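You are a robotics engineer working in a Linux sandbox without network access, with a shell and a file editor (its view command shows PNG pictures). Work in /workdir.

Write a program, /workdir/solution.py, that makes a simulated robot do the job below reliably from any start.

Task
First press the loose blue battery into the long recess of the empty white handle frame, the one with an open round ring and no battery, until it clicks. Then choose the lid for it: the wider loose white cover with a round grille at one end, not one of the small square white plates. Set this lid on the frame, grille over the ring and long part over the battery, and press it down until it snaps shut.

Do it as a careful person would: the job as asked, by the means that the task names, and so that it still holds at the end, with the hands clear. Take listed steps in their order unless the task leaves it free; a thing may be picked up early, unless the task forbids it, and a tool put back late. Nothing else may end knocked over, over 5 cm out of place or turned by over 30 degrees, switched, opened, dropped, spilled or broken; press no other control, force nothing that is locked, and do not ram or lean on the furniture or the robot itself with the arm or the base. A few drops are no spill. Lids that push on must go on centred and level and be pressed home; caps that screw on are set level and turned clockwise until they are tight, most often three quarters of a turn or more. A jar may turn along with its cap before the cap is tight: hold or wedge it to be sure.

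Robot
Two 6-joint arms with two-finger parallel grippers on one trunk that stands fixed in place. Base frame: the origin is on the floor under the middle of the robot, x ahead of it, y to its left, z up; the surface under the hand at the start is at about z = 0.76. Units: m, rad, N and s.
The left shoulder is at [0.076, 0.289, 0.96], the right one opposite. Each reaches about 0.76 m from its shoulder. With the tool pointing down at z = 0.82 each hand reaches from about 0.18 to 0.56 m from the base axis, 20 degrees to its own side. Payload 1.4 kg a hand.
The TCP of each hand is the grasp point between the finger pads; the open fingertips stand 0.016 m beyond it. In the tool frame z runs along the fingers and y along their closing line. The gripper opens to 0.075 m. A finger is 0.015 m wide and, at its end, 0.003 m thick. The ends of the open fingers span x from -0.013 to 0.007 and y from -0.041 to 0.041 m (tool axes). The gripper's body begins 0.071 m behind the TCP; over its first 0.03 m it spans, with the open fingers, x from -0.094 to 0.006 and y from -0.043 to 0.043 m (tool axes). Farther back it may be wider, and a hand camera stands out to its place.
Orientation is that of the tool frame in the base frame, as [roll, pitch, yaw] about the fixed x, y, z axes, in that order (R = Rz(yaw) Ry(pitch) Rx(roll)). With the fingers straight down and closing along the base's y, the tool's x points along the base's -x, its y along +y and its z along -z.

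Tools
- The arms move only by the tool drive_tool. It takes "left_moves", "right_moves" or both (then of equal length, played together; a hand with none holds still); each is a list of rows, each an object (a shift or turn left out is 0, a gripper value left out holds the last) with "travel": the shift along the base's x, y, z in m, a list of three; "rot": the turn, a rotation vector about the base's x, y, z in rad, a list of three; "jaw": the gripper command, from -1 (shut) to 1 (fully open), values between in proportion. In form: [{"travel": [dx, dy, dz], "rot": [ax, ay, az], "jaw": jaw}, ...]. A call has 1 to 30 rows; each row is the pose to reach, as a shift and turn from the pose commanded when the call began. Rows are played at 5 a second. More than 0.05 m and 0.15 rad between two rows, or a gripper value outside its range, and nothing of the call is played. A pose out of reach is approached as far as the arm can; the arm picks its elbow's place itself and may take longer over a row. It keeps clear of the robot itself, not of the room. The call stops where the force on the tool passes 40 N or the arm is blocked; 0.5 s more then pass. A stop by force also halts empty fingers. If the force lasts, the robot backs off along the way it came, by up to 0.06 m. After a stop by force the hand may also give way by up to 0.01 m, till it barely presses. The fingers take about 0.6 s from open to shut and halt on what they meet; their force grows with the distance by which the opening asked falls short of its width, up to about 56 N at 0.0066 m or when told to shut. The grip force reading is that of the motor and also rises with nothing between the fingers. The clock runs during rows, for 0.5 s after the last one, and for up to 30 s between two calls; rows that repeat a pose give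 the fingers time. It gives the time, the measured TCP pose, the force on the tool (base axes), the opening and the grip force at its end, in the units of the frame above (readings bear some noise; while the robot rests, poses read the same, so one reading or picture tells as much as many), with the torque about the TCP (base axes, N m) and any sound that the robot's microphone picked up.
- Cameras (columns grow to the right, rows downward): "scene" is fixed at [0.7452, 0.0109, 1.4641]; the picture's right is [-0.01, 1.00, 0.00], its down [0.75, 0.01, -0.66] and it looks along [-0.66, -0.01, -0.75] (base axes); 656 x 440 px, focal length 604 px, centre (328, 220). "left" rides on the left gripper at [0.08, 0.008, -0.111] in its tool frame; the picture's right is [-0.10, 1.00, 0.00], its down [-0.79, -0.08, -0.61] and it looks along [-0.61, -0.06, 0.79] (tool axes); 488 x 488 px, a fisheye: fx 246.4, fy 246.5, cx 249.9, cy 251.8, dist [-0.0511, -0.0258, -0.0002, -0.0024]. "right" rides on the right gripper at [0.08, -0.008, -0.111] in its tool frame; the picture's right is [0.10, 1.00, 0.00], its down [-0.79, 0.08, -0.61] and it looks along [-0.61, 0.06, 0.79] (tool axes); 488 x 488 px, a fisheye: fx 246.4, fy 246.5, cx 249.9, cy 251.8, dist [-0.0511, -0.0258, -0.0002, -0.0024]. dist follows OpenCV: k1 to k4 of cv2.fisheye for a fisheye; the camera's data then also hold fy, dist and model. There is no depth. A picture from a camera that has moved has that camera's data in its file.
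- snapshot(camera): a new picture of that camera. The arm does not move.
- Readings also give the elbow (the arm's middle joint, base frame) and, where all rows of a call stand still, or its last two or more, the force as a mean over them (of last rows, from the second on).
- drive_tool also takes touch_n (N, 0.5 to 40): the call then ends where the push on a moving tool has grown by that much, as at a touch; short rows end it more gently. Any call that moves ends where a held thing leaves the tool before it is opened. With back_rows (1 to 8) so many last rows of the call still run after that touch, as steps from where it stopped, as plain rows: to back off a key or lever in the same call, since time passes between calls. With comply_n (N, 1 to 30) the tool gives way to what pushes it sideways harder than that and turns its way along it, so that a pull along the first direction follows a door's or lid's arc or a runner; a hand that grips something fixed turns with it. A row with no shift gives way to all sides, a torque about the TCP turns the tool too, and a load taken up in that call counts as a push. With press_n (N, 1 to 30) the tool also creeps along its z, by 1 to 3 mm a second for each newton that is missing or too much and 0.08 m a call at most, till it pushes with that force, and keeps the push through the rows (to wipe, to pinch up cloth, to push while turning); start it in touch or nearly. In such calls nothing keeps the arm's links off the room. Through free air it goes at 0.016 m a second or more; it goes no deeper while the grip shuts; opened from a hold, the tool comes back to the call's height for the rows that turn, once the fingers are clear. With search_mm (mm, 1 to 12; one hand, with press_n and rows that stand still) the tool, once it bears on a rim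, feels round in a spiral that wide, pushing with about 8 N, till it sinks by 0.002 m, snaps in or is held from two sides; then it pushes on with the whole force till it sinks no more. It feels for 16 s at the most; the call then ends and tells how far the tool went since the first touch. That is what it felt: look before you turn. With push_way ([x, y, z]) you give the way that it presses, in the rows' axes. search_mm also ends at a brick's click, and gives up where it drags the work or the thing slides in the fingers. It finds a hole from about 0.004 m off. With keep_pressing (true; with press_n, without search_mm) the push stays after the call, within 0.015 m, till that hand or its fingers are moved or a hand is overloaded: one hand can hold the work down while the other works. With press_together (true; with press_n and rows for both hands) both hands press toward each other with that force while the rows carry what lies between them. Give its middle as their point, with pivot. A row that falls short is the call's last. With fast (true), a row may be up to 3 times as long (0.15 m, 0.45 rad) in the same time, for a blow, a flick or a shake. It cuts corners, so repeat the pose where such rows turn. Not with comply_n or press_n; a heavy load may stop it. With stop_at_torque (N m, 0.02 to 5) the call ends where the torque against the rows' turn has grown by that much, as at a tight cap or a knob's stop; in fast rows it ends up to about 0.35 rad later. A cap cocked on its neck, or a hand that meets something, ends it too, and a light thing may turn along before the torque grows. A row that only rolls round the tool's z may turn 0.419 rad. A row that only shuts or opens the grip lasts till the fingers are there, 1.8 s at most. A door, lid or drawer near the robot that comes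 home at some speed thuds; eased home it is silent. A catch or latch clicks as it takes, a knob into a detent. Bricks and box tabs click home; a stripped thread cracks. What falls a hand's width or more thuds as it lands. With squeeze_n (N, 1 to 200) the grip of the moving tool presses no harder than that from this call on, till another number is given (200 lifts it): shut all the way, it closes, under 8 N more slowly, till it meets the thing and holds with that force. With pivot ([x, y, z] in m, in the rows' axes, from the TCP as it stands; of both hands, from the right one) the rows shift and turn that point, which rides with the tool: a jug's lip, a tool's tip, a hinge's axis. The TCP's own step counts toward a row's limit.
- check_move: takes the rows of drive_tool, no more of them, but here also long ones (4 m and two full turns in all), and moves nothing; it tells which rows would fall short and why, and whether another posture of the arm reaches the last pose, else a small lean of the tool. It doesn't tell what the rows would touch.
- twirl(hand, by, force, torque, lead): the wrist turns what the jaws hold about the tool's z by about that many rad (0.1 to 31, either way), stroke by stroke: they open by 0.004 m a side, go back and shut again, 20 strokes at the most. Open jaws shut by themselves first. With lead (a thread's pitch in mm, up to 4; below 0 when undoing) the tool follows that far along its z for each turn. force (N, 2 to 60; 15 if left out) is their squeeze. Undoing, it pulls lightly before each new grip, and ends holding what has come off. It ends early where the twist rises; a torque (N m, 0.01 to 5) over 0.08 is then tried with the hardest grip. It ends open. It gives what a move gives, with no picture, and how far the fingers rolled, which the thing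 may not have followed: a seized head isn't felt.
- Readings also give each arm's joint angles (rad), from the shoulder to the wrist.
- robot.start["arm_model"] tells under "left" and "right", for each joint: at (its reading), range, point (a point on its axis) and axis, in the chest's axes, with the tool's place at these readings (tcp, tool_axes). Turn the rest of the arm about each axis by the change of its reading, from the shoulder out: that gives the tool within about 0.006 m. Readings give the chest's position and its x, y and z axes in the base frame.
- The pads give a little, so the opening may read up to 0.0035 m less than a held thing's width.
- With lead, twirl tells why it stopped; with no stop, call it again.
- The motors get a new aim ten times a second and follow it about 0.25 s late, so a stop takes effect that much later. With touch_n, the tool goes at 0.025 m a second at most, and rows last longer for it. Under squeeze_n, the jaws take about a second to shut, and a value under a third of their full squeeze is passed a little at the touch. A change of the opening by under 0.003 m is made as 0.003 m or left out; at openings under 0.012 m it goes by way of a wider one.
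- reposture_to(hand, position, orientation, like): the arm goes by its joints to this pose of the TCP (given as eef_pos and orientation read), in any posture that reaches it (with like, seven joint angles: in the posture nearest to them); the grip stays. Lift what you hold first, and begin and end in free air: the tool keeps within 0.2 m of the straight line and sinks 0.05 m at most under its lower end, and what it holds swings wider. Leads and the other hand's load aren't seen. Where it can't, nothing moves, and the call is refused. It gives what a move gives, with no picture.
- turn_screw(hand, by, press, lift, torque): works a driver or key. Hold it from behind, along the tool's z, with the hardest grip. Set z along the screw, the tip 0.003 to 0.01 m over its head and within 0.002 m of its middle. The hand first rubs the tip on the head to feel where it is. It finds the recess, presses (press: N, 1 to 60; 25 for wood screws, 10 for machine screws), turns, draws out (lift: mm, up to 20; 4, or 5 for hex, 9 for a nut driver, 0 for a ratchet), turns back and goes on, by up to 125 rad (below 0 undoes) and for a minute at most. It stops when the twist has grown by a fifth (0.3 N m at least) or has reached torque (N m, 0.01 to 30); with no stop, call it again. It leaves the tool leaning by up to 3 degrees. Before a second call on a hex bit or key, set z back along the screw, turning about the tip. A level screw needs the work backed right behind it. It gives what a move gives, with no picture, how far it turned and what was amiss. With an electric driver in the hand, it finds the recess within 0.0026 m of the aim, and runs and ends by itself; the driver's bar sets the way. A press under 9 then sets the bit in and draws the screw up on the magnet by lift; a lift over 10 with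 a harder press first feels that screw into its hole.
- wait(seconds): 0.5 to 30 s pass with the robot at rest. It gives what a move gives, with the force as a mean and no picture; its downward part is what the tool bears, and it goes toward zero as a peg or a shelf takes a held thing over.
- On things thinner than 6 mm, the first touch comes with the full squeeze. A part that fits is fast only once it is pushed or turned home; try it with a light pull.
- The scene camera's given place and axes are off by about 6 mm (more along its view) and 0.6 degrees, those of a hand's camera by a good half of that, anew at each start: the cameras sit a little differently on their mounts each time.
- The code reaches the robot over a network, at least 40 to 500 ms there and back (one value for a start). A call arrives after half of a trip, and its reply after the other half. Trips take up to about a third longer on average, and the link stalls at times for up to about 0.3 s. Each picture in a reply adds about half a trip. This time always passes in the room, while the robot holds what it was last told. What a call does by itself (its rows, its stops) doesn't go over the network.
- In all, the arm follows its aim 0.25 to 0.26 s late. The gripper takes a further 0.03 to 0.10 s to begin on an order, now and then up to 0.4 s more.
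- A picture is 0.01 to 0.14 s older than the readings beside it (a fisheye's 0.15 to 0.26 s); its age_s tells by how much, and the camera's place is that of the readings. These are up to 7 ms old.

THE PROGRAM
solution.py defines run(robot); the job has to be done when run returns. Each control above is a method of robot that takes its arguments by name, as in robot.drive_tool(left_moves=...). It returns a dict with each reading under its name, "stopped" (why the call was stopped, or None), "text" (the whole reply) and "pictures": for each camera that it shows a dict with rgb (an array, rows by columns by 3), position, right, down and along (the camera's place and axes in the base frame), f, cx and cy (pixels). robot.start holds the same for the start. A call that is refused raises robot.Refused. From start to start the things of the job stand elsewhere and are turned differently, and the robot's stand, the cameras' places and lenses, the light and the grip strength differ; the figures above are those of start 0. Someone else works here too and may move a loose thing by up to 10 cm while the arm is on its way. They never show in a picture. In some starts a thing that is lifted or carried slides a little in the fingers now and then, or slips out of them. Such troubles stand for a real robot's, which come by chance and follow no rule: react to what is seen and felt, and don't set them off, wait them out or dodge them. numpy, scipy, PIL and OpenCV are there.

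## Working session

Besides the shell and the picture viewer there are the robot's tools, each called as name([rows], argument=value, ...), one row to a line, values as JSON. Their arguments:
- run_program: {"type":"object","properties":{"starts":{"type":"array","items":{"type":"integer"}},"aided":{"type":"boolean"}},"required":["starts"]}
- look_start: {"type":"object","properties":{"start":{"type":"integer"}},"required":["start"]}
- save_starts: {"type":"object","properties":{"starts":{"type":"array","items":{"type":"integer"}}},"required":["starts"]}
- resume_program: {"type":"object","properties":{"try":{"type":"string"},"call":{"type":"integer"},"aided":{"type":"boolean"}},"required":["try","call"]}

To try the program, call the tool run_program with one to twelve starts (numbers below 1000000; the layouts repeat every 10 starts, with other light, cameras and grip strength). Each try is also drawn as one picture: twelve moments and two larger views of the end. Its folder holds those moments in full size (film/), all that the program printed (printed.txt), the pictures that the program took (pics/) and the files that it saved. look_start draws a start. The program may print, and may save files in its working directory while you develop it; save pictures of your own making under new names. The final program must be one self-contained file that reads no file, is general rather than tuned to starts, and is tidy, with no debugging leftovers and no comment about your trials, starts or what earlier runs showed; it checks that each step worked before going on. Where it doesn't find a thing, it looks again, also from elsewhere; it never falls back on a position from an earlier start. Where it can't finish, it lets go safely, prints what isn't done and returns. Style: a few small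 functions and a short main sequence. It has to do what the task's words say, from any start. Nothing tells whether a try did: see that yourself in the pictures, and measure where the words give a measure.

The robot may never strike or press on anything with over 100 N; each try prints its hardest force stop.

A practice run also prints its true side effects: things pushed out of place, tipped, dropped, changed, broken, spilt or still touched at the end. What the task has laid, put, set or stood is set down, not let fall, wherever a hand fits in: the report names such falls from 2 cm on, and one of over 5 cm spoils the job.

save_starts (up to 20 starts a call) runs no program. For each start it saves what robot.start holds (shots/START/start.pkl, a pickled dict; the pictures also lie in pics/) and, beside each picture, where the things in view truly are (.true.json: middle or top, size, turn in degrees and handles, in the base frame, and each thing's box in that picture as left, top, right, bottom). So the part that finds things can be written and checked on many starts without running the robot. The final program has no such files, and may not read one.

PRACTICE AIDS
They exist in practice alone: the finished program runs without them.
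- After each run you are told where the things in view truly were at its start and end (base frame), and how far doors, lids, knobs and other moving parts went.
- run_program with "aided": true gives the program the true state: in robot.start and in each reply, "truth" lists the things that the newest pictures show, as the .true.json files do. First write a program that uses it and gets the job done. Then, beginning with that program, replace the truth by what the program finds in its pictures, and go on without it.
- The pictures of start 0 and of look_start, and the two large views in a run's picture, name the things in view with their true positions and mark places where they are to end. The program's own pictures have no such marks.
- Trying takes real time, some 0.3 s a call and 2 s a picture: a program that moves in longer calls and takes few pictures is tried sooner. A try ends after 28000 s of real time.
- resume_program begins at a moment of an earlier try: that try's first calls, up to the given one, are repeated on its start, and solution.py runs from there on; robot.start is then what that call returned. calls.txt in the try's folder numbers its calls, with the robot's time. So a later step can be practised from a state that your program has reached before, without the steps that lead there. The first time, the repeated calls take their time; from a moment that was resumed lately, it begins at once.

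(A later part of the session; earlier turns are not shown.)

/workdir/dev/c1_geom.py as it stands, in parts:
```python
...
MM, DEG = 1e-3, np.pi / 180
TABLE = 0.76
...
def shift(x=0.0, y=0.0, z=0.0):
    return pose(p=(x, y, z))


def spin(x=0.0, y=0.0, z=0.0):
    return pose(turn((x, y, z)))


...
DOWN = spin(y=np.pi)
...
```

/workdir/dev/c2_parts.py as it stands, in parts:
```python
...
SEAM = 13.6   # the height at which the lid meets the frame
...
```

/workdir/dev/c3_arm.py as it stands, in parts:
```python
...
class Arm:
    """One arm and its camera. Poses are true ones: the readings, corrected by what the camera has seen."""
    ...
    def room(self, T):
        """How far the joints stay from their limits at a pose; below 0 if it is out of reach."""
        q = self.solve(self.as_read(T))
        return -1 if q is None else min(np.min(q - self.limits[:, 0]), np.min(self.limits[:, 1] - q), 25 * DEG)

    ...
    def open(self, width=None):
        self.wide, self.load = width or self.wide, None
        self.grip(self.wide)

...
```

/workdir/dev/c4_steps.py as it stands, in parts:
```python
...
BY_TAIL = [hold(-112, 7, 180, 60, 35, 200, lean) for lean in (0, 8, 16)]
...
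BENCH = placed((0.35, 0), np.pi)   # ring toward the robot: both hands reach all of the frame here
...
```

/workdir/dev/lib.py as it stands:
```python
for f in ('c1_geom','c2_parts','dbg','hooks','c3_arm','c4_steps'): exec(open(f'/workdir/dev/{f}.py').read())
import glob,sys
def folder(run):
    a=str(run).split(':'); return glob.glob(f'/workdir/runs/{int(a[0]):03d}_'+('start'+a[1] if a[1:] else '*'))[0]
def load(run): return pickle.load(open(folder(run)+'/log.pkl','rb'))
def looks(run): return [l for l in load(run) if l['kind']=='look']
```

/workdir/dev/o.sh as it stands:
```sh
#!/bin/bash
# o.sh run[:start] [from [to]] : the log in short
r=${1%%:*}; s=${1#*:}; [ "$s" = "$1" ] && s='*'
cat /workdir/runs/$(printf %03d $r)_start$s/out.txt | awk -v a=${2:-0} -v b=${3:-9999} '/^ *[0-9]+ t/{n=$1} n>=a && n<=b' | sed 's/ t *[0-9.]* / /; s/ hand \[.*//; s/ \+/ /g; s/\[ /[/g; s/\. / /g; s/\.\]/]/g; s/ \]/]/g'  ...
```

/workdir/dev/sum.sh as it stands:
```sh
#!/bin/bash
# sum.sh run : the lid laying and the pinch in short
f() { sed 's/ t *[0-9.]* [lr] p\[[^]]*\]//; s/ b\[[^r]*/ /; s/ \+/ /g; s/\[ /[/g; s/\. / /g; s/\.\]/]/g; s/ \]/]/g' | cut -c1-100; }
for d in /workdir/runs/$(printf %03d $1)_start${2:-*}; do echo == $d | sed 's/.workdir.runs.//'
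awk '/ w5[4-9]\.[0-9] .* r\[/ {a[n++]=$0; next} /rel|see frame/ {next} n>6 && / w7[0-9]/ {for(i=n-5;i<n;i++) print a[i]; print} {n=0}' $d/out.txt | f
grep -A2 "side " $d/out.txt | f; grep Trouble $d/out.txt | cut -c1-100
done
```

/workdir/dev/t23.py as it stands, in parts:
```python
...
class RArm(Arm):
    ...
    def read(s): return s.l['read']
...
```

run_program(starts=[40,41,42,43,44,45,46,47], aided=true)

```text
start 40: the program ran to its end; ended at 465 s after 252 calls; force stops 0; side effects: none; picture: runs/064_start40/film.png
truly, at the start (base frame, m): handle frame middle [0.338, -0.043, 0.771], turned -103.0 degrees; rear shell middle [0.387, -0.2, 0.779], turned 90.0 degrees; battery cell middle [0.335, 0.17, 0.769], turned 90.0 degrees; screw tray middle [0.619, 0.028, 0.773], turned 94.0 degrees; screw tray middle [0.638, 0.115, 0.773], turned 96.0 degrees; fan rotor middle [0.588, -0.422, 0.793], turned to 0.0 degrees (shut 0.0, open 360.0); motor housing middle [0.588, -0.422, 0.773], turned -135.0 degrees
truly, at the end (base frame, m): handle frame middle [0.338, -0.037, 0.771], turned -105.0 degrees; motor plug middle [0.535, -0.379, 0.763], turned -130.0 degrees; motor lead middle [0.555, -0.392, 0.775]; air speed tester middle [0.497, 0.508, 0.778], turned 90.0 degrees; fan rotor middle [0.588, -0.422, 0.793], turned to 0.0 degrees (shut 0.0, open 360.0); fan button middle [0.347, -0.057, 0.769], slid to -0.0 (shut 0.0, open 0.001); rear shell middle [0.339, -0.037, 0.784], turned -105.0 degrees; motor housing middle [0.588, -0.422, 0.773], turned -135.0 degrees; driver bit middle [0.623, 0.315, 0.778], turned to 0.0 degrees (shut 0.0, open 360.0); cell charger cord middle [0.484, 0.7, 0.769]
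truly, parts that move: fan rotor turns from 0 (shut) to 360 (open) degrees: 0 at the start, 0 to 0 on the way, 0 at the end; vane wheel turns from 0 (shut) to 360 (open) degrees: 0 at the start, 0 to 0 on the way, 0 at the end; driver bit turns from 0 (shut) to 360 (open) degrees: 0 at the start, 0 to 0 on the way, 0 at the end; fan rotor turns from 0 (shut) to 360 (open) degrees: 0 at the start, 0 to 0 on the way, 0 at the end; fan rotor turns from 0 (shut) to 360 (open) degrees: 0 at the start, 0 to 0 on the way, 0 at the end; driver lever turns from 0 (shut) to 7 (open) degrees: -0 at the start, -0 to -0 on the way, -0 at the end; fan button slides from 0 (shut) to 1 (open) mm: -0 at the start, -0 to -0 on the way, -0 at the end
OK prepare
OK fit_battery
Trouble: the lid isn't seen on the frame.
Trouble: the left arm was stopped: stopped in row 6 (left hand): the held thing left the tool; the commanded pose is now the measured one.
OK fit_lid
OK put_back

start 41: the program ran to its end; ended at 295 s after 168 calls; force stops 0; side effects: none; picture: runs/064_start41/film.png
truly, at the start (base frame, m): handle frame middle [0.275, 0.013, 0.771], turned -50.0 degrees; battery cell middle [0.385, 0.17, 0.769], turned 90.0 degrees; rear shell middle [0.437, -0.2, 0.779], turned 90.0 degrees; vane wheel middle [0.488, 0.47, 0.783], turned to 0.0 degrees (shut 0.0, open 360.0); screw tray middle [0.669, 0.028, 0.773], turned 94.0 degrees; screw tray middle [0.688, 0.115, 0.773], turned 96.0 degrees
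truly, at the end (base frame, m): handle frame middle [0.275, 0.034, 0.771], turned -46.0 degrees; rear shell middle [0.276, 0.035, 0.784], turned -46.0 degrees; air speed tester middle [0.547, 0.508, 0.778], turned 90.0 degrees; cell charger plug middle [0.488, 0.66, 0.83], turned 90.0 degrees; fan rotor middle [0.638, -0.422, 0.793], turned to 0.0 degrees (shut 0.0, open 360.0); motor housing middle [0.638, -0.422, 0.773], turned -135.0 degrees; driver bit middle [0.673, 0.315, 0.778], turned to 0.0 degrees (shut 0.0, open 360.0)
truly, parts that move: vane wheel turns from 0 (shut) to 360 (open) degrees: 0 at the start, 0 to 0 on the way, 0 at the end; fan rotor turns from 0 (shut) to 360 (open) degrees: 0 at the start, 0 to 0 on the way, 0 at the end; fan rotor turns from 0 (shut) to 360 (open) degrees: 0 at the start, 0 to 0 on the way, 0 at the end; fan rotor turns from 0 (shut) to 360 (open) degrees: 0 at the start, 0 to 0 on the way, 0 at the end; fan button slides from 0 (shut) to 1 (open) mm: -0 at the start, -0 to -0 on the way, -0 at the end; driver bit turns from 0 (shut) to 360 (open) degrees: 0 at the start, 0 to 0 on the way, 0 at the end
OK prepare
Trouble: the left arm was stopped: out of reach.
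OK fit_battery
OK fit_lid
OK put_back

start 42: the program ran to its end; ended at 158 s after 145 calls; force stops 0; side effects: none; picture: runs/064_start42/film.png
truly, at the start (base frame, m): handle frame middle [0.217, -0.07, 0.771], turned 9.0 degrees; rear shell middle [0.387, -0.15, 0.779], turned 90.0 degrees; battery cell middle [0.335, 0.22, 0.769], turned 90.0 degrees; fan rotor middle [0.588, -0.372, 0.793], turned to 0.0 degrees (shut 0.0, open 360.0); motor housing middle [0.588, -0.372, 0.773], turned -135.0 degrees; screw tray middle [0.619, 0.078, 0.773], turned 94.0 degrees; screw tray middle [0.638, 0.165, 0.773], turned 96.0 degrees
truly, at the end (base frame, m): handle frame middle [0.217, -0.07, 0.771], turned 9.0 degrees; battery cell middle [0.335, 0.22, 0.769], turned 90.0 degrees; rear shell middle [0.387, -0.15, 0.779], turned 90.0 degrees; fan rotor middle [0.588, -0.372, 0.793], turned to 0.0 degrees (shut 0.0, open 360.0); air speed tester middle [0.497, 0.558, 0.778], turned 90.0 degrees; motor housing middle [0.588, -0.372, 0.773], turned -135.0 degrees; driver bit middle [0.623, 0.365, 0.778], turned to 0.0 degrees (shut 0.0, open 360.0); screw tray middle [0.638, 0.165, 0.773], turned 96.0 degrees
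truly, parts that move: fan rotor turns from 0 (shut) to 360 (open) degrees: 0 at the start, 0 to 0 on the way, 0 at the end; vane wheel turns from 0 (shut) to 360 (open) degrees: 0 at the start, 0 to 0 on the way, 0 at the end; driver bit turns from 0 (shut) to 360 (open) degrees: 0 at the start, 0 to 0 on the way, 0 at the end
OK prepare
Trouble: the frame isn't seen.
Trouble: the frame isn't seen.
Trouble: the frame isn't seen.
Trouble: the frame isn't seen.
Trouble: the frame isn't seen.
Trouble: the frame isn't seen.
Trouble: the frame isn't seen.
Trouble: the frame isn't seen.
Trouble: the frame isn't seen.
Trouble: the frame isn't seen.
NOT DONE fit_battery

start 43: the program ran to its end; ended at 232 s after 127 calls; force stops 0; side effects: none; picture: runs/064_start43/film.png
truly, at the start (base frame, m): handle frame middle [0.369, 0.003, 0.771], turned 90.0 degrees; rear shell middle [0.387, -0.2, 0.779], turned 90.0 degrees; battery cell middle [0.335, 0.17, 0.769], turned 90.0 degrees; screw tray middle [0.619, 0.028, 0.773], turned 94.0 degrees; screw tray middle [0.638, 0.115, 0.773], turned 96.0 degrees; fan rotor middle [0.588, -0.422, 0.793], turned to 0.0 degrees (shut 0.0, open 360.0); motor housing middle [0.588, -0.422, 0.773], turned -135.0 degrees; driver bit middle [0.623, 0.315, 0.778], turned to 0.0 degrees (shut 0.0, open 360.0); vane wheel middle [0.438, 0.47, 0.783], turned to 0.0 degrees (shut 0.0, open 360.0); fan rotor middle [0.745, -0.123, 0.793], turned to 0.0 degrees (shut 0.0, open 360.0); motor housing middle [0.745, -0.123, 0.773], turned 142.0 degrees
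truly, at the end (base frame, m): handle frame middle [0.353, -0.011, 0.771], turned 95.0 degrees; vane wheel middle [0.438, 0.47, 0.783], turned to 0.0 degrees (shut 0.0, open 360.0); air speed tester middle [0.497, 0.508, 0.778], turned 90.0 degrees; fan rotor middle [0.588, -0.422, 0.793], turned to 0.0 degrees (shut 0.0, open 360.0); cell charger plug middle [0.438, 0.66, 0.83], turned 90.0 degrees; motor housing middle [0.588, -0.422, 0.773], turned -135.0 degrees; rear shell middle [0.352, -0.011, 0.784], turned 95.0 degrees; driver bit middle [0.623, 0.315, 0.778], turned to 0.0 degrees (shut 0.0, open 360.0); cell charger cord middle [0.484, 0.7, 0.769]
truly, parts that move: fan rotor turns from 0 (shut) to 360 (open) degrees: 0 at the start, 0 to 0 on the way, 0 at the end; driver bit turns from 0 (shut) to 360 (open) degrees: 0 at the start, 0 to 0 on the way, 0 at the end; vane wheel turns from 0 (shut) to 360 (open) degrees: 0 at the start, 0 to 0 on the way, 0 at the end; fan rotor turns from 0 (shut) to 360 (open) degrees: 0 at the start, 0 to 0 on the way, 0 at the end; fan rotor turns from 0 (shut) to 360 (open) degrees: 0 at the start, 0 to 0 on the way, 0 at the end; fan button slides from 0 (shut) to 1 (open) mm: -0 at the start, -0 to -0 on the way, -0 at the end; driver lever turns from 0 (shut) to 7 (open) degrees: -0 at the start, -0 to -0 on the way, -0 at the end
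OK prepare
OK fit_battery
OK fit_lid
OK put_back

start 44: the program ran to its end; ended at 240 s after 132 calls; force stops 0; side effects: none; picture: runs/064_start44/film.png
truly, at the start (base frame, m): handle frame middle [0.255, 0.049, 0.771], turned 83.0 degrees; rear shell middle [0.387, -0.2, 0.779], turned 90.0 degrees; battery cell middle [0.335, 0.17, 0.769], turned 90.0 degrees; screw tray middle [0.619, 0.028, 0.773], turned 94.0 degrees; screw tray middle [0.638, 0.115, 0.773], turned 96.0 degrees; vane wheel middle [0.438, 0.47, 0.783], turned to 0.0 degrees (shut 0.0, open 360.0); fan rotor middle [0.588, -0.422, 0.793], turned to 0.0 degrees (shut 0.0, open 360.0)
truly, at the end (base frame, m): handle frame middle [0.268, 0.048, 0.771], turned 82.0 degrees; motor plug middle [0.535, -0.379, 0.763], turned -130.0 degrees; motor lead middle [0.555, -0.392, 0.775]; air speed tester middle [0.497, 0.508, 0.778], turned 90.0 degrees; rear shell middle [0.267, 0.048, 0.784], turned 82.0 degrees; fan rotor middle [0.588, -0.422, 0.793], turned to 0.0 degrees (shut 0.0, open 360.0); motor housing middle [0.588, -0.422, 0.773], turned -135.0 degrees; driver bit middle [0.623, 0.315, 0.778], turned to 0.0 degrees (shut 0.0, open 360.0); cooling plate middle [0.669, -0.451, 0.762], turned 82.0 degrees
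truly, parts that move: vane wheel turns from 0 (shut) to 360 (open) degrees: 0 at the start, 0 to 0 on the way, 0 at the end; fan rotor turns from 0 (shut) to 360 (open) degrees: 0 at the start, 0 to 0 on the way, 0 at the end; driver bit turns from 0 (shut) to 360 (open) degrees: 0 at the start, 0 to 0 on the way, 0 at the end; fan button slides from 0 (shut) to 1 (open) mm: -0 at the start, -0 to -0 on the way, -0 at the end; fan rotor turns from 0 (shut) to 360 (open) degrees: 0 at the start, 0 to 0 on the way, 0 at the end; fan rotor turns from 0 (shut) to 360 (open) degrees: 0 at the start, 0 to 0 on the way, 0 at the end; driver lever turns from 0 (shut) to 7 (open) degrees: -0 at the start, -0 to -0 on the way, -0 at the end
OK prepare
OK fit_battery
OK fit_lid
OK put_back

start 45: the program ran to its end; ended at 248 s after 131 calls; force stops 0; side effects: none; picture: runs/064_start45/film.png
truly, at the start (base frame, m): handle frame middle [0.333, 0.045, 0.771], turned -13.0 degrees; rear shell middle [0.387, -0.15, 0.779], turned 90.0 degrees; battery cell middle [0.335, 0.22, 0.769], turned 90.0 degrees; screw tray middle [0.619, 0.078, 0.773], turned 94.0 degrees; screw tray middle [0.638, 0.165, 0.773], turned 96.0 degrees; fan rotor middle [0.588, -0.372, 0.793], turned to 0.0 degrees (shut 0.0, open 360.0); motor housing middle [0.588, -0.372, 0.773], turned -135.0 degrees; vane wheel middle [0.438, 0.52, 0.783], turned to 0.0 degrees (shut 0.0, open 360.0); driver bit middle [0.623, 0.365, 0.778], turned to 0.0 degrees (shut 0.0, open 360.0)
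truly, at the end (base frame, m): handle frame middle [0.33, 0.047, 0.771], turned -11.0 degrees; motor plug middle [0.535, -0.329, 0.763], turned -130.0 degrees; motor lead middle [0.555, -0.342, 0.775]; rear shell middle [0.331, 0.048, 0.784], turned -11.0 degrees; air speed tester middle [0.497, 0.558, 0.778], turned 90.0 degrees; fan rotor middle [0.588, -0.372, 0.793], turned to 0.0 degrees (shut 0.0, open 360.0); motor housing middle [0.588, -0.372, 0.773], turned -135.0 degrees; driver bit middle [0.623, 0.365, 0.778], turned to 0.0 degrees (shut 0.0, open 360.0); screw tray middle [0.638, 0.165, 0.773], turned 96.0 degrees; cooling plate middle [0.669, -0.401, 0.762], turned 82.0 degrees
truly, parts that move: fan rotor turns from 0 (shut) to 360 (open) degrees: 0 at the start, 0 to 0 on the way, 0 at the end; vane wheel turns from 0 (shut) to 360 (open) degrees: 0 at the start, 0 to 0 on the way, 0 at the end; driver bit turns from 0 (shut) to 360 (open) degrees: 0 at the start, 0 to 0 on the way, 0 at the end; fan rotor turns from 0 (shut) to 360 (open) degrees: 0 at the start, 0 to 0 on the way, 0 at the end; fan rotor turns from 0 (shut) to 360 (open) degrees: 0 at the start, 0 to 0 on the way, 0 at the end; fan button slides from 0 (shut) to 1 (open) mm: -0 at the start, -0 to -0 on the way, -0 at the end
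OK prepare
OK fit_battery
OK fit_lid
OK put_back

start 46: the program ran to its end; ended at 212 s after 127 calls; force stops 0; side effects: none; picture: runs/064_start46/film.png
truly, at the start (base frame, m): handle frame middle [0.339, -0.023, 0.771], turned -20.0 degrees; rear shell middle [0.437, -0.25, 0.779], turned 90.0 degrees; battery cell middle [0.385, 0.12, 0.769], turned 90.0 degrees; screw tray middle [0.669, -0.022, 0.773], turned 94.0 degrees; vane wheel middle [0.488, 0.42, 0.783], turned to 0.0 degrees (shut 0.0, open 360.0); motor lead middle [0.605, -0.442, 0.775]; screw tray middle [0.688, 0.065, 0.773], turned 96.0 degrees; fan rotor middle [0.638, -0.472, 0.793], turned to 0.0 degrees (shut 0.0, open 360.0)
truly, at the end (base frame, m): handle frame middle [0.34, -0.022, 0.771], turned -19.0 degrees; vane wheel middle [0.488, 0.42, 0.783], turned to 0.0 degrees (shut 0.0, open 360.0); cell charger plug middle [0.488, 0.61, 0.83], turned 90.0 degrees; air speed tester middle [0.547, 0.458, 0.778], turned 90.0 degrees; motor lead middle [0.605, -0.442, 0.775]; rear shell middle [0.341, -0.021, 0.784], turned -19.0 degrees; fan rotor middle [0.638, -0.472, 0.793], turned to 0.0 degrees (shut 0.0, open 360.0); cell charger cord middle [0.534, 0.65, 0.769]; motor housing middle [0.638, -0.472, 0.773], turned -135.0 degrees; driver bit middle [0.673, 0.265, 0.778], turned to 0.0 degrees (shut 0.0, open 360.0)
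truly, parts that move: vane wheel turns from 0 (shut) to 360 (open) degrees: 0 at the start, 0 to 0 on the way, 0 at the end; fan rotor turns from 0 (shut) to 360 (open) degrees: 0 at the start, 0 to 0 on the way, 0 at the end; fan button slides from 0 (shut) to 1 (open) mm: -0 at the start, -0 to -0 on the way, -0 at the end; fan rotor turns from 0 (shut) to 360 (open) degrees: 0 at the start, 0 to 0 on the way, 0 at the end; fan rotor turns from 0 (shut) to 360 (open) degrees: 0 at the start, 0 to 0 on the way, 0 at the end; driver bit turns from 0 (shut) to 360 (open) degrees: 0 at the start, 0 to 0 on the way, 0 at the end
OK prepare
OK fit_battery
OK fit_lid
OK put_back

start 47: the program ran to its end; ended at 289 s after 132 calls; force stops 0; side effects: none; picture: runs/064_start47/film.png
truly, at the start (base frame, m): handle frame middle [0.261, -0.029, 0.771], turned -165.0 degrees; battery cell middle [0.335, 0.12, 0.769], turned 90.0 degrees; rear shell middle [0.387, -0.25, 0.779], turned 90.0 degrees; screw tray middle [0.619, -0.022, 0.773], turned 94.0 degrees; screw tray middle [0.638, 0.065, 0.773], turned 96.0 degrees; vane wheel middle [0.438, 0.42, 0.783], turned to 0.0 degrees (shut 0.0, open 360.0)
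truly, at the end (base frame, m): handle frame middle [0.261, -0.027, 0.771], turned -167.0 degrees; vane wheel middle [0.438, 0.42, 0.783], turned to 0.0 degrees (shut 0.0, open 360.0); air speed tester middle [0.497, 0.458, 0.778], turned 90.0 degrees; cell charger plug middle [0.438, 0.61, 0.83], turned 90.0 degrees; rear shell middle [0.262, -0.028, 0.784], turned -168.0 degrees; fan rotor middle [0.588, -0.472, 0.793], turned to 0.0 degrees (shut 0.0, open 360.0); motor housing middle [0.588, -0.472, 0.773], turned -135.0 degrees; cell charger cord middle [0.484, 0.65, 0.769]
truly, parts that move: vane wheel turns from 0 (shut) to 360 (open) degrees: 0 at the start, 0 to 0 on the way, 0 at the end; fan rotor turns from 0 (shut) to 360 (open) degrees: 0 at the start, 0 to 0 on the way, 0 at the end; driver bit turns from 0 (shut) to 360 (open) degrees: 0 at the start, 0 to 0 on the way, 0 at the end; fan button slides from 0 (shut) to 1 (open) mm: -0 at the start, -0 to -0 on the way, -0 at the end; fan rotor turns from 0 (shut) to 360 (open) degrees: 0 at the start, 0 to 0 on the way, 0 at the end; fan rotor turns from 0 (shut) to 360 (open) degrees: 0 at the start, 0 to 0 on the way, 0 at the end; driver lever turns from 0 (shut) to 7 (open) degrees: -0 at the start, -0 to -0 on the way, -0 at the end
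OK prepare
OK fit_battery
OK fit_lid
OK put_back
```

```bash
cd /workdir; dev/o.sh 64:42 0 45 | head -50; echo; grep -n -B7 -A4 "out of reach" runs/064_start41/out.txt | cut -c1-200 | head -30; cat dev/t19.py
```

```text
 1 l p[270 361 952] off[-0 1 2] F[6 1 2] w74.9 F[209 -19] 99 
 3 r p[270 -364 949] off[0 -4 -1] F[4 -1 1] w74.9 F[209 -19] 99 
OK prepare
 find frame [(0.95, 0.77), (0.48, 0.34), (0.11, 0.54)] [0.18 -0.028]
 find battery [(0.99, 0.98), (1.0, 0.98)] [0.315 0.216]
 find lid [(1.0, 0.91), (0.37, 0.06), (0.65, 0.2)] [0.312 -0.162]
 plan left cost 47 [-38.0 -2.4 23.9 mm | 15.7 15.7 -89.0 deg]
 13 l p[269 361 952] off[-1 1 2] F[2 0 1] w52.0 F[209 -19] 99 
 14 l p[192 -63 851] off[2 2 2] F[-3 4 0] w52.0 F[209 -19] 99 
Trouble: the frame isn't seen.
 16 l p[192 -63 851] off[2 2 2] F[-2 4 -0] w52.0 F[209 -19] 99 
 17 l p[207 -58 891] off[-1 2 -7] F[-1 -1 -3] w52.0 F[209 -19] 99 
 18 l p[268 358 947] off[-2 -2 -3] F[-2 -1 -2] w52.0 F[209 -19] 99 
 find frame [(0.96, 0.77), (0.48, 0.34), (0.11, 0.54)] [0.18 -0.028]
 find battery [(0.99, 0.98), (1.0, 0.98)] [0.315 0.216]
 find lid [(0.99, 0.91), (0.39, 0.05), (0.68, 0.2)] [0.312 -0.161]
 plan left cost 47 [-38.0 -2.4 23.9 mm | 15.7 15.7 -89.0 deg]
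 27 l p[268 358 947] off[-2 -1 -3] F[-4 -1 -1] w52.0 F[209 -19] 99 
 28 l p[186 -63 853] off[-3 2 4] F[-2 2 0] w52.0 F[209 -19] 99 
Trouble: the frame isn't seen.
 30 l p[186 -63 853] off[-3 1 4] F[-3 3 1] w52.0 F[209 -19] 99 
 31 l p[198 -57 894] off[-4 3 -6] F[-0 -1 -3] w52.0 F[209 -19] 99 
 32 l p[269 361 948] off[-1 1 -2] F[-3 -1 -2] w52.0 F[209 -19] 99 
 find frame [(0.97, 0.77), (0.48, 0.33), (0.13, 0.54)] [0.18 -0.028]
 find battery [(0.99, 0.98), (1.0, 0.98)] [0.315 0.216]
 find lid [(1.0, 0.91), (0.35, 0.06), (0.68, 0.2)] [0.312 -0.162]
 plan left cost 47 [-38.0 -2.4 23.9 mm | 15.7 15.7 -89.0 deg]
 41 l p[269 361 948] off[-1 1 -2] F[-3 -2 -1] w52.0 F[209 -19] 99 
 42 l p[192 -64 852] off[2 0 3] F[-2 4 0] w52.0 F[209 -19] 99 
Trouble: the frame isn't seen.
 44 l p[192 -64 852] off[2 0 3] F[-2 4 -0] w52.0 F[209 -19] 99 
 45 l p[204 -60 893] off[-4 1 -6] F[-0 1 -2] w52.0 F[209 -19] 99 

9-  9 t 15.8 l p[271.   9. 847.] off[1. 1. 2.] F[ 1. -1.  1.] w60.0   F[314.  46.] 40 
10-     see frame f0.24 #2 fix [   0.5   -0.4    7.7 mm |  -2.5  -3.2  -0.0 deg] moved [ -9.6 -37.4] -3.9
11- 11 t 17.8 l p[275.   6. 841.] off[1. 1. 2.] F[-0.  2.  0.] w60.0   F[314.  46.] 40 
12- 12 t 19.1 l p[258. -25. 843.] off[-0.  1. -1.] F[ 2. -1.  1.] w60.0   F[314.  46.] 40 
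13-     see frame f0.94 #3 fix [   0.1   -0.0    2.7 mm |  -0.3  -0.8  -0.0 deg] moved [ 1.1 -3. ] 0.4
14- 14 t 22.4 l p[259. -29. 807.] off[ 2. -2.  5.] F[1. 0. 1.] w60.0   F[314.  46.] 40 
15-     see frame f0.92 #4 fix [   0.1   -0.2   -0.6 mm |  -1.3  -0.7   0.0 deg] moved [-1.3  0. ] 0.0
16: 16 t 24.1 l p[258. -30. 798.] off[ 4. -2. 24.] F[ 2. -1.  1.] w60.0  ["left hand out of reach, approached as far as the arm can:  F[314.  46.] 40 
17:Trouble: the left arm was stopped: out of reach.
18- 18 t 26.4 l p[259. -30. 798.] off[0. 0. 0.] F[0. 0. 1.] w60.0   F[314.  46.] 40 
19- 19 t 27.7 l p[266. -22. 841.] off[-2.  2. -5.] F[-1.  0. -2.] w60.0   F[314.  46.] 40 
20- 20 t 32.8 l p[269. 340. 946.] off[-1. -1. -0.] F[-1. -2. -2.] w60.0   F[314.  46.] 40 
21- 21 t 33.8 l p[269. 359. 949.] off[-1. -1. -1.] F[-2. -2. -2.] w60.0   F[314.  46.] 40 
exec(open('/workdir/dev/lib.py').read())
ims=[]
for a in sys.argv[1:]:
    run,i=a.split('/'); l=looks(run)[int(i)]; v=logged_view(l); im=draw(v,[(PARTS[n],v.T@T) for n,T,s in l['fits'][-3:]],k=1.5)[:480,130:610].copy()
    cv2.putText(im,a+' '+' '.join('%s %.2f'%(n[0],s) for n,T,s in l['fits']),(5,20),0,0.6,(255,255,255)); ims.append(im)
montage(ims,4,'pics/m0.png')
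```

```bash
cd /workdir; bash dev/sum.sh 64 40; for s in 41 43 44 45 46 47; do bash dev/sum.sh 64 $s | sed -n '5,7p;8p;10p'; done
```

```text
== 064_start40
 98 off[-2 -1 2] F[-2 -2 0] w58.8 F[294 0] -178 r[-41.4 1.6 43] y-1 t18 z-4 
 99 off[-5 -0 2] F[-3 -3 1] w58.8 F[298 0] -178 r[-43.4 1.7 43] y-1 t18 z-5 
100 off[-3 0 3] F[-3 -3 1] w58.8 F[298 0] -178 r[-46.5 0.8 35] y-1 t12 z-5 
101 off[-3 0 6] F[-3 -4 2] w58.8 F[298 0] -178 r[-49.5 0.9 30] y-1 t6 z-3 
102 off[1 1 7] F[-2 -3 2] w58.8 F[299 0] -178 r[-49.5 0.9 28] y-1 t3 z-1 
103 off[0 2 5] F[-1 -2 1] w74.9 F[299 0] -178 r[-49.5 0.9 27] y-1 t3 z-2 
201 off[-1 0 2] F[-2 4 0] w58.6 F[285 -41] 178 r[-41.5 -0.7 41] y0 t19 z-8 
202 off[-5 1 2] F[-2 4 1] w58.6 F[286 -41] 178 r[-44.5 -0.8 40] y0 t19 z-9 
203 off[-1 0 5] F[-3 4 1] w58.6 F[288 -42] 179 r[-46.5 -0.9 35] y0 t13 z-6 
204 off[0 0 7] F[-3 5 1] w58.6 F[289 -42] 179 r[-48.5 0.1 31] y0 t7 z-3 
205 off[1 -0 7] F[-3 4 2] w58.6 F[289 -42] 179 r[-49.5 0 28] y0 t4 z-2 
206 off[0 -1 7] F[-3 4 1] w74.6 F[290 -42] 179 r[-50.5 0 24] y0 t0 z-1 
 side c0.14 #31 [-19.1 5.1 -28.2 mm | 3.0 1.4 0.5 deg]
Trouble: the lid isn't seen on the frame.
119 off[1 0 4] F[-0 -1 0] w74.9 F[301 -15] -166 r[-44.2 -12.1 47] y-14 t46 z-5
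--
 side c0.63 #54 [7.9 7.6 -4.0 mm | -1.9 7.9 3.5 deg]
222 off[-3 -3 3] F[-3 -2 2] w74.9 F[296 1] -175 r[-50.6 -12.1 53] y0 t45 z13
223 off[-2 -3 2] F[-1 -0 0] w24.5 ['heard: snap'] F[298 4] -176 r[-50.1 -9.1 52] y0 t45 z11
Trouble: the lid isn't seen on the frame.
Trouble: the left arm was stopped: stopped in row 6 (left hand): the held thing left the tool; the c
119 off[-1 -0 3] F[-3 -4 0] w58.9 F[296 -10] -176 r[-48.5 -0.2 31] y-1 t6 z-2 
120 off[1 0 3] F[-2 -4 -0] w58.9 F[295 -10] -176 r[-49.5 -0.1 28] y-1 t3 z-1 
121 off[1 0 3] F[-2 -4 -0] w74.9 F[295 -10] -176 r[-50.5 -0.1 24] y-1 t0 z-1 
 side c0.81 #33 [-0.5 -16.5 3.5 mm | 4.0 -0.9 3.6 deg]
138 off[-1 1 4] F[-2 -1 1] w24.6 ['heard: snap'] F[300 4] -173 r[-51.5 -8.1 57] y0 t45 z14
 91 off[-2 -1 5] F[-2 -4 3] w58.9 F[325 -1] -179 r[-48.5 -0.1 30] y-1 t6 z-3 
 92 off[1 -1 7] F[-2 -3 2] w58.9 F[326 -1] -179 r[-49.5 -0 28] y-1 t4 z-1 
 93 off[1 -1 4] F[-3 -3 2] w74.8 F[326 -1] -179 r[-49.5 -0 27] y-1 t3 z-2 
 side c0.78 #32 [1.7 8.1 2.3 mm | 1.7 -0.1 0.9 deg]
110 off[1 2 6] F[-1 -1 2] w24.8 ['heard: snap'] F[302 -14] -174 r[-50.5 -9.2 63] y0 t43 z20
 86 off[-2 -0 5] F[-4 -4 1] w58.5 F[297 6] 177 r[-48.6 1.2 31] y-2 t7 z-3 
 87 off[0 -0 6] F[-2 -3 3] w58.5 F[297 6] 177 r[-49.6 1.1 28] y-2 t4 z-2 
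 88 off[1 1 5] F[-1 -3 1] w74.5 F[298 6] 177 r[-49.6 1.1 27] y-2 t3 z-2 
 side c0.81 #29 [5.4 -16.6 -17.0 mm | -3.7 3.0 -5.1 deg]
105 off[-2 -1 1] F[-2 -2 2] w24.8 ['heard: snap'] F[293 17] 175 r[-49.8 -7.9 58] y0 t43 z17 
 85 off[-1 0 5] F[-3 -4 1] w58.8 F[313 -2] -176 r[-48.4 0.8 30] y-1 t6 z-3 
 86 off[1 0 7] F[-4 -3 1] w58.8 F[314 -2] -176 r[-49.4 0.9 28] y-1 t4 z-1 
 87 off[0 1 6] F[-3 -4 2] w74.7 F[314 -2] -176 r[-49.4 0.9 27] y-1 t3 z-2 
 side c0.82 #28 [2.1 1.9 -1.4 mm | -0.1 -0.2 -2.4 deg]
104 off[-0 4 4] F[-0 0 1] w24.6 ['heard: snap'] F[296 -5] -178 r[-50.8 -8 58] y0 t42 z19
 81 off[-2 -1 4] F[-3 -5 1] w58.9 F[304 2] -177 r[-48.5 -0.2 30] y0 t6 z-2 
 82 off[-0 -1 5] F[-3 -4 1] w58.9 F[304 2] -177 r[-49.5 -0.1 28] y0 t4 z-1 
 83 off[-0 -1 5] F[-1 1 -0] w74.7 F[304 2] -177 r[-50.5 -0.1 24] y0 t0 z-1 
 side c0.78 #26 [3.7 -0.9 -3.2 mm | -0.8 0.5 1.1 deg]
100 off[-1 -1 3] F[-2 -1 2] w24.5 ['heard: snap'] F[298 -1] -179 r[-50.6 -8 55] y0 t42 z15
 83 off[-2 -1 6] F[-3 -3 2] w58.9 F[305 -5] -175 r[-49.3 1.8 29] y-2 t5 z-2 
 84 off[0 -0 9] F[-3 -3 3] w58.9 F[306 -5] -175 r[-49.3 1.8 28] y-2 t3 z0 
 85 off[-0 -1 5] F[-3 -3 2] w75.0 F[306 -5] -175 r[-49.3 1.8 27] y-2 t3 z-2 
 side c0.68 #27 [8.3 2.1 -4.8 mm | -4.5 2.2 -4.1 deg]
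102 off[-2 -2 2] F[-1 -1 1] w24.6 ['heard: snap'] F[293 7] 179 r[-49.4 -8 54] y0 t42 z12
```

```bash
cd /workdir; python3 dev/t19.py 64:42/2 64:42/3 64:41/2 64:40/31; cat dev/lib.py
```

```text
for f in ('c1_geom','c2_parts','dbg','hooks','c3_arm','c4_steps'): exec(open(f'/workdir/dev/{f}.py').read())
import glob,sys
def folder(run):
    a=str(run).split(':'); return glob.glob(f'/workdir/runs/{int(a[0]):03d}_'+('start'+a[1] if a[1:] else '*'))[0]
def load(run): return pickle.load(open(folder(run)+'/log.pkl','rb'))
def looks(run): return [l for l in load(run) if l['kind']=='look']
```

View /workdir/pics/m0.png

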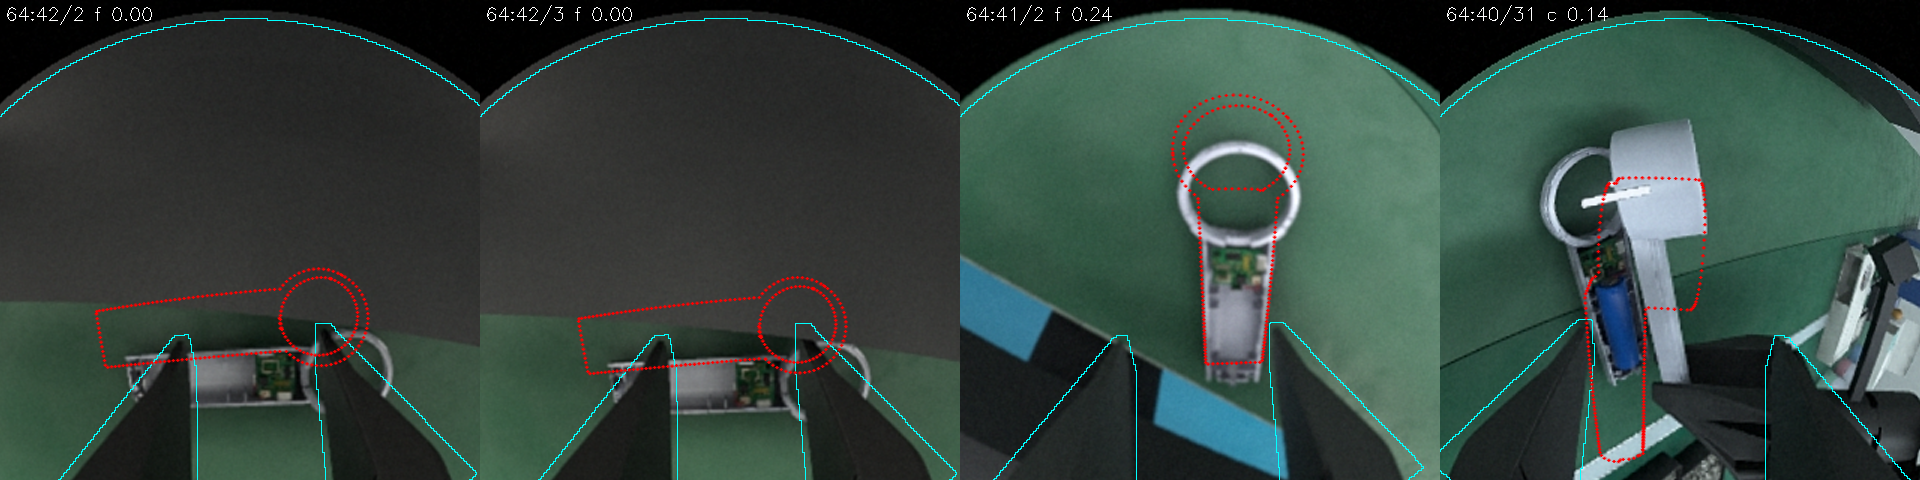

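```bash
cd /workdir; dev/o.sh 64:40 105 135; for s in 41 43 44 45 46 47; do grep -A1 -B1 "w33\.[0-9]" runs/064_start$s/out.txt | grep " l p" | grep "r\[" | head -3 | sed 's/ t *[0-9.]* / /; s/ \+/ /g; s/ b\[[^r]*/ /' | cut -c1-110; done
```

```text
105 r p[268 -361 947] off[-2 -1 -3] F[-3 1 -1] w74.9 F[299 0] -178 r[-49.5 0.9 27] y-1 t3 z-2 
 plan left cost -24 [-112.0 -0.0 19.5 mm | 0.0 0.0 180.0 deg]
107 r p[269 -361 947] off[-1 -1 -3] F[-2 1 -2] w74.9 F[299 0] -178 r[-49.5 0.9 27] y-1 t3 z-2 
108 l p[272 359 949] off[2 -1 -1] F[-0 0 0] w60.5 F[299 0] -178 r[-49.5 0.9 27] y-1 t3 z-2 
109 l p[408 5 848] off[1 0 4] F[-5 4 -1] w60.5 F[299 0] -178 r[-49.5 0.9 27] y-1 t3 z-2
 see covered frame c0.80 #28 fix [2.2 -0.0 -1.7 mm | -0.0 -4.8 0.0 deg] moved [3.4 -9.9] -2.9
111 l p[409 -9 804] off[1 0 3] F[-1 1 0] w60.5 F[299 0] -178 r[-49.5 0.9 27] y-1 t3 z-2
 see covered frame c0.83 #29 fix [0.1 0.5 0.7 mm | 1.1 -0.3 0.0 deg] moved [2.7 -2.2] -0.7
113 l p[413 -14 779] off[0 1 4] F[-4 4 1] w60.5 F[299 0] -178 r[-49.5 0.9 27] y-1 t3 z-2
 see covered frame c0.92 #30 fix [0.0 -0.1 -0.3 mm | -0.2 -0.1 -0.0 deg] moved [1 -0.8] -0.1
115 l p[413 -14 779] off[-0 1 4] F[-3 2 1] w33.4 F[299 1] -179 r[-49.5 -0 28] y0 t3 z0
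116 l p[409 5 815] off[-1 0 -4] F[3 -2 -2] w33.1 F[301 -15] -166 r[-44.2 -12.1 47] y-15 t46 z-5
117 r p[346 -34 859] off[1 0 4] F[-1 -1 2] w74.9 F[301 -15] -166 r[-44.2 -12.1 47] y-14 t46 z-5
 side c0.14 #31 [-19.1 5.1 -28.2 mm | 3.0 1.4 0.5 deg]
Trouble: the lid isn't seen on the frame.
119 r p[346 -34 859] off[1 0 4] F[-0 -1 0] w74.9 F[301 -15] -166 r[-44.2 -12.1 47] y-14 t46 z-5
120 r p[343 -72 887] off[-3 -1 -6] F[-0 1 -2] w74.9 F[301 -15] -166 r[-44.2 -12.1 47] y-14 t46 z-5
121 r p[269 -360 951] off[-1 -0 1] F[-3 3 0] w74.9 F[301 -15] -166 r[-44.2 -12.1 47] y-14 t46 z-5
122 l p[410 118 816] off[0 -3 -4] F[7 -4 -2] w33.1 F[303 73] 154 r[-10.1 -64.4 46] y27 t15 z2 
123 l p[410 118 804] off[0 -3 12] F[0 -0 6] w33.1 F[302 74] 154 r[-11.9 -65.2 36] y27 t15 z-7 
124 l p[415 119 784] off[8 -6 13] F[2 0 5] w33.1 F[302 73] 153 r[-13.9 -67.2 28] y28 t4 z-2 
125 l p[415 119 784] off[8 -6 14] F[0 -2 -0] w60.0 F[303 73] 153 r[-15.2 -69 20] y28 t8 z-15 
126 l p[413 120 829] off[-1 0 -5] F[4 -2 -1] w60.0 F[303 73] 153 r[-15.2 -69 20] y28 t8 z-15 
127 l p[413 120 829] off[-1 0 -5] F[3 -1 -0] w60.0 F[303 73] 153 r[-15.2 -69 20] y28 t8 z-15 
128 l p[411 121 872] off[-2 2 -7] F[0 0 -2] w60.0 F[303 73] 153 r[-15.2 -69 20] y28 t8 z-15 
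129 l p[272 360 950] off[2 -0 -0] F[4 -0 2] w60.0 F[303 73] 153 r[-15.2 -69 20] y28 t8 z-15 
 find frame [(0.38, 0.37), (0.91, 0.67), (0.42, 0.25)] [0.312 0.071]
 find lid [(0.87, 0.81), (0.29, 0.31), (0.61, 0.16)] [0.307 0.123]
 plan left cost -25 [-75.0 -0.0 20.0 mm | 0.0 0.0 180.0 deg]
133 l p[271 360 950] off[1 -0 -0] F[3 -0 1] w60.0 F[303 73] 153 r[-15.2 -69 20] y28 t8 z-15 
134 l p[380 38 847] off[1 1 2] F[-3 4 -0] w60.0 F[303 73] 153 r[-15.2 -69 20] y28 t8 z-15
 see frame f0.88 #32 fix [-0.4 0.1 -1.0 mm | 0.9 3.2 0.0 deg] moved [-8.4 -9.7] -2.0
133 l p[406. -19. 780.] off[1. 1. 5.] F[1. 0. 2.] w33.3 F[295. -10.] -176 r[-50.5 -0.1 24. ] y0 t1 z-1
134 l p[411. 6. 812.] off[-0. 1. -8.] F[ 2. -1. -1.] w33.3 F[300. 3.] -173 r[-50.7 -10.2 58. ] y0 t45 z14
142 l p[412. 2. 812.] off[1. 1. 2.] F[-5. 3. -1.] w33.3 F[301. 9.] -176 r[-49.5 -0.1 55. ] y0 t1 z29
105 l p[431. 8. 780.] off[ 2. -1. 7.] F[-0. 2. 2.] w33.3 F[324. 0.] 180 r[-50.5 0. 28. ] y0 t3 z0
106 l p[406. 7. 812.] off[-0. 2. -8.] F[ 3. -2. -1.] w33.3 F[300. -18.] -174 r[-51.8 -12. 64. ] y0 t43 z22
114 l p[406. 2. 811.] off[-1. 2. 1.] F[-4. 4. -2.] w33.3 F[302. -14.] -175 r[-49.5 -0.2 57. ] y0 t1 z32
100 l p[411. -13. 780.] off[2. 1. 4.] F[1. 0. 1.] w33.3 F[297. 6.] 175 r[-49.5 0.2 28. ] y0 t3 z-1
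101 l p[409. 8. 812.] off[-1. 3. -7.] F[ 4. -3. -3.] w33.3 F[293. 13.] 176 r[-48.7 -10.8 59. ] y0 t42 z16
109 l p[411. 3. 811.] off[1. 2. 1.] F[ 0. 1. -0.] w33.3 F[296. 14.] 179 r[-50.5 0. 58. ] y0 t1 z32
 99 l p[421. 9. 780.] off[-0. 1. 5.] F[-3. 2. 1.] w33.3 F[314. 0.] -178 r[-49.5 0.9 28. ] y1 t3 z0
100 l p[405. 7. 811.] off[-2. 3. -9.] F[ 2. -2. -2.] w33.3 F[295. -9.] -178 r[-50.9 -11. 59. ] y0 t42 z21
108 l p[407. 1. 811.] off[0. 1. 2.] F[-8. 8. -1.] w33.3 F[300. -6.] -179 r[-49.5 -0. 58. ] y1 t2 z32
 95 l p[411. 12. 779.] off[ 3. -1. 7.] F[0. 1. 3.] w33.2 F[304. 2.] -177 r[-49.5 -0.1 25. ] y0 t1 z-1
 96 l p[408. 7. 810.] off[ -2. 3. -10.] F[ 4. -2. -2.] w33.2 F[298. -2.] -179 r[-50.7 -10. 55. ] y0 t42 z15
104 l p[411. 2. 811.] off[1. 1. 1.] F[-5. 4. -0.] w33.2 F[303. -1.] 179 r[-50.5 0. 54. ] y0 t0 z30
 97 l p[417. -8. 781.] off[1. 0. 4.] F[-2. 2. 2.] w33.4 F[306. -5.] -177 r[-49.5 0.9 28. ] y0 t5 z-1
 98 l p[406. 7. 812.] off[-2. 2. -9.] F[ 3. -3. -2.] w33.1 F[293. 3.] 179 r[-49.3 -11. 53. ] y0 t41 z9
106 l p[409. 2. 812.] off[-0. 1. 2.] F[-4. 4. -0.] w33.4 F[298. 10.] 180 r[-48.5 0. 53. ] y-1 t7 z19
```

```bash
cd /workdir; for s in 40 41 42 43 44 45 46 47; do echo "$s: $(grep -m1 -o 'F\[ *[-0-9.]* *[-0-9.]*\] [-0-9]* *$' runs/064_start$s/out.txt) $(grep -m1 'find frame' runs/064_start$s/out.txt | sed 's/.*\] \[/[/') $(grep -m1 -o 'plan [a-z]*' runs/064_start$s/out.txt) $(grep -m1 'see frame' runs/064_start$s/out.txt | sed 's/ \+/ /g')"; done; dev/o.sh 64:41 20 48 | cut -c1-120
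```

```text
40: F[388. -55.] -13  [ 0.397 -0.054] plan left  see frame f0.99 #2 fix [ 0.3 -0.3 3.6 mm | -1.9 -2.2 -0.0 deg] moved [-13.7 -20.2] -1.6
41: F[314.  46.] 40  [0.326 0.053] plan left  see frame f0.24 #2 fix [ 0.5 -0.4 7.7 mm | -2.5 -3.2 -0.0 deg] moved [ -9.6 -37.4] -3.9
42: F[209. -19.] 99  [ 0.18  -0.028] plan left 
43: F[318.   3.] 180  [0.293 0.007] plan left  see frame #2 fix [ -0.2 0.2 -0.2 mm | 1.0 1.3 -0.0 deg] 
44: F[204.  55.] 173  [0.212 0.058] plan left  see frame f0.96 #2 fix [ 0.2 -0.1 -2.1 mm | -0.4 -1.2 -0.0 deg] moved [ -7.4 -11.3] 1.2
45: F[345.  95.] 77  [0.341 0.092] plan left  see frame f0.96 #2 fix [ -0.1 0.1 -0.9 mm | 0.3 0.6 0.0 deg] moved [3.8 6. ] -2.1
46: F[297.  -5.] 179  [0.358 0.02 ] plan left  see frame f0.96 #2 fix [ -0.2 0.3 3.8 mm | 1.7 1.4 0.0 deg] moved [-2.1 12.5] 0.6
47: F[274. -79.] -75  [ 0.267 -0.079] plan right  see frame f0.96 #2 fix [ -0.2 -0.0 -2.0 mm | -0.2 1.5 0.0 deg] moved [ -2.3 -13.7] 0.9
 20 l p[269 340 946] off[-1 -1 -0] F[-1 -2 -2] w60.0 F[314 46] 40 
 21 l p[269 359 949] off[-1 -1 -1] F[-2 -2 -2] w60.0 F[314 46] 40 
 find frame [(0.93, 0.59), (0.43, 0.39), (0.44, 0.24)] [0.326 0.053]
 find battery [(0.96, 0.99), (0.96, 0.99), (0.49, 0.79)] [0.396 0.175]
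 find lid [(0.9, 0.79), (0.64, 0.1), (0.28, 0.28)] [0.395 -0.189]
 plan right cost 32 [-75.0 0.0 20.0 mm | 0.0 0.0 0.0 deg]
 27 r p[269 -360 952] off[-1 -0 2] F[-0 0 1] w60.0 F[314 46] 40 
 28 r p[270 6 846] off[1 -0 1] F[-2 -4 0] w60.0 F[314 46] 40 
 see frame f0.93 #5 fix [0.2 0.2 8.1 mm | 1.4 -1.8 -0.0 deg] moved [-13.5 8.1] -0.2
 30 r p[254 14 808] off[2 3 5] F[1 -2 2] w60.0 F[314 46] 40 
 see frame f0.93 #6 fix [0.1 0.1 0.9 mm | 0.5 -0.6 -0.0 deg] moved [-0.8 2.6] -0.1
 32 r p[253 16 780] off[1 2 5] F[1 -1 1] w60.0 F[314 46] 40 
 see frame f0.91 #7 fix [0.0 0.1 -0.1 mm | 0.5 -0.1 0.0 deg] moved [-0.6 0.4] -0.0
 34 r p[252 15 778] off[0 1 3] F[0 -1 0] w33.3 F[315 45] 40 
 35 r p[359 -26 789] off[-1 -2 -5] F[2 1 -3] w33.3 F[332 30] 110 
 36 r p[344 -14 786] off[-0 -1 -4] F[2 4 -0] w33.3 F[318 41] 111 
 37 r p[344 -13 779] off[2 2 9] F[-0 -1 4] w33.3 F[319 42] 111 
 38 r p[349 -10 779] off[7 5 10] F[2 1 3] w60.2 F[319 42] 111 
 39 r p[347 -12 824] off[-0 -2 -5] F[-1 -2 -2] w60.3 F[319 42] 111 
 40 r p[270 -361 948] off[-0 -1 -2] F[-1 0 -2] w60.3 F[319 42] 111 
 find frame [(0.96, 0.67), (0.43, 0.39), (0.48, 0.23)] [0.328 0.05]
 plan left cost -25 [-75.0 -0.0 20.0 mm | 0.0 0.0 180.0 deg]
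 43 l p[270 360 950] off[-0 -0 0] F[-2 -1 -1] w60.0 F[319 42] 111 
 44 l p[357 -19 848] off[1 1 3] F[-4 5 -1] w60.0 F[319 42] 111 
 see frame f0.93 #8 fix [-0.0 0.3 -0.9 mm | 2.1 0.3 -0.0 deg] moved [-5.4 -26] -4.5
 46 l p[344 -47 808] off[-1 2 4] F[-4 6 1] w60.0 F[319 42] 111 
 see frame f0.94 #9 fix [-0.0 -0.0 -0.2 mm | -0.1 0.1 -0.0 deg] moved [1.5 -2.3] -0.3
 48 l p[346 -50 780] off[2 -2 7] F[-0 1 2] w60.0 F[319 42] 111 
 see frame f0.89 #10 fix [-0.0 -0.0 -1.1 mm | -0.3 0.1 -0.0 deg] moved [1 0.9] 0.2
```

```bash
cd /workdir; cat > dev/t25.py <<'E'
exec(open('/workdir/dev/lib.py').read())
import types
st=pickle.load(open(sorted(glob.glob('shots/*/start.pkl'))[0],'rb'))
rb=types.SimpleNamespace(start=st)
L,R=Arm(rb,'left'),Arm(rb,'right')
across = shift(-0.047, 0, SEAM * MM) @ spin(x=-90 * DEG) @ spin(z=np.pi) @ DOWN
for dx in (-.05,-.03,0,.03,.05):
  out=''
  for dy in (-.04,0,.04):
    B=shift(dx,dy)@BENCH
    raised = shift(z=0.042) @ B
    leaning = raised @ shift(z=SEAM * MM) @ spin(x=45 * DEG) @ shift(z=-SEAM * MM)
    h=[min(L.room(T@g.pose) for T in (shift(z=0.065)@B,B,raised,leaning))/DEG for g in BY_TAIL]
    p=min(R.room(leaning@across@shift(z=z)) for z in (-.1,-.055,0))/DEG
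    out+=' | %s %3d'%(np.round(h).astype(int),p)
  print(dx,out)
for x in (.26,.28,.3,.35,.42,.46):
  print(x,[[round(A.room(shift(x, y*s, TABLE + 0.13) @ spin(y=-10 * DEG) @ DOWN)/DEG) for y in (-.16,-.1,-.05,0,.1)] for A,s in ((L,1),(R,-1))])
E
python3 dev/t25.py
```

```text
-0.05  | [19 25 25]  25 | [25 25 25]  25 | [25 25 25]  25
-0.03  | [14 25 25]  25 | [22 25 25]  25 | [25 25 25]  25
0  | [-57  21  25]  25 | [15 25 25]  25 | [22 25 25]  25
0.03  | [-57  10  25]  25 | [-57  22  25]  25 | [14 25 25]  25
0.05  | [-57 -57  23]  25 | [-57  16  25]  25 | [ 6 25 25]  25
0.26 [[3, 21, 25, 25, 25], [3, 21, 25, 25, 25]]
0.28 [[-57, 20, 25, 25, 25], [-57, 20, 25, 25, 25]]
0.3 [[-57, 18, 25, 25, 25], [-57, 18, 25, 25, 25]]
0.35 [[-57, 9, 22, 25, 25], [-57, 9, 22, 25, 25]]
0.42 [[-57, -57, 5, 20, 25], [-57, -57, 5, 20, 25]]
0.46 [[-57, -57, -57, 8, 25], [-57, -57, -57, 8, 25]]
```

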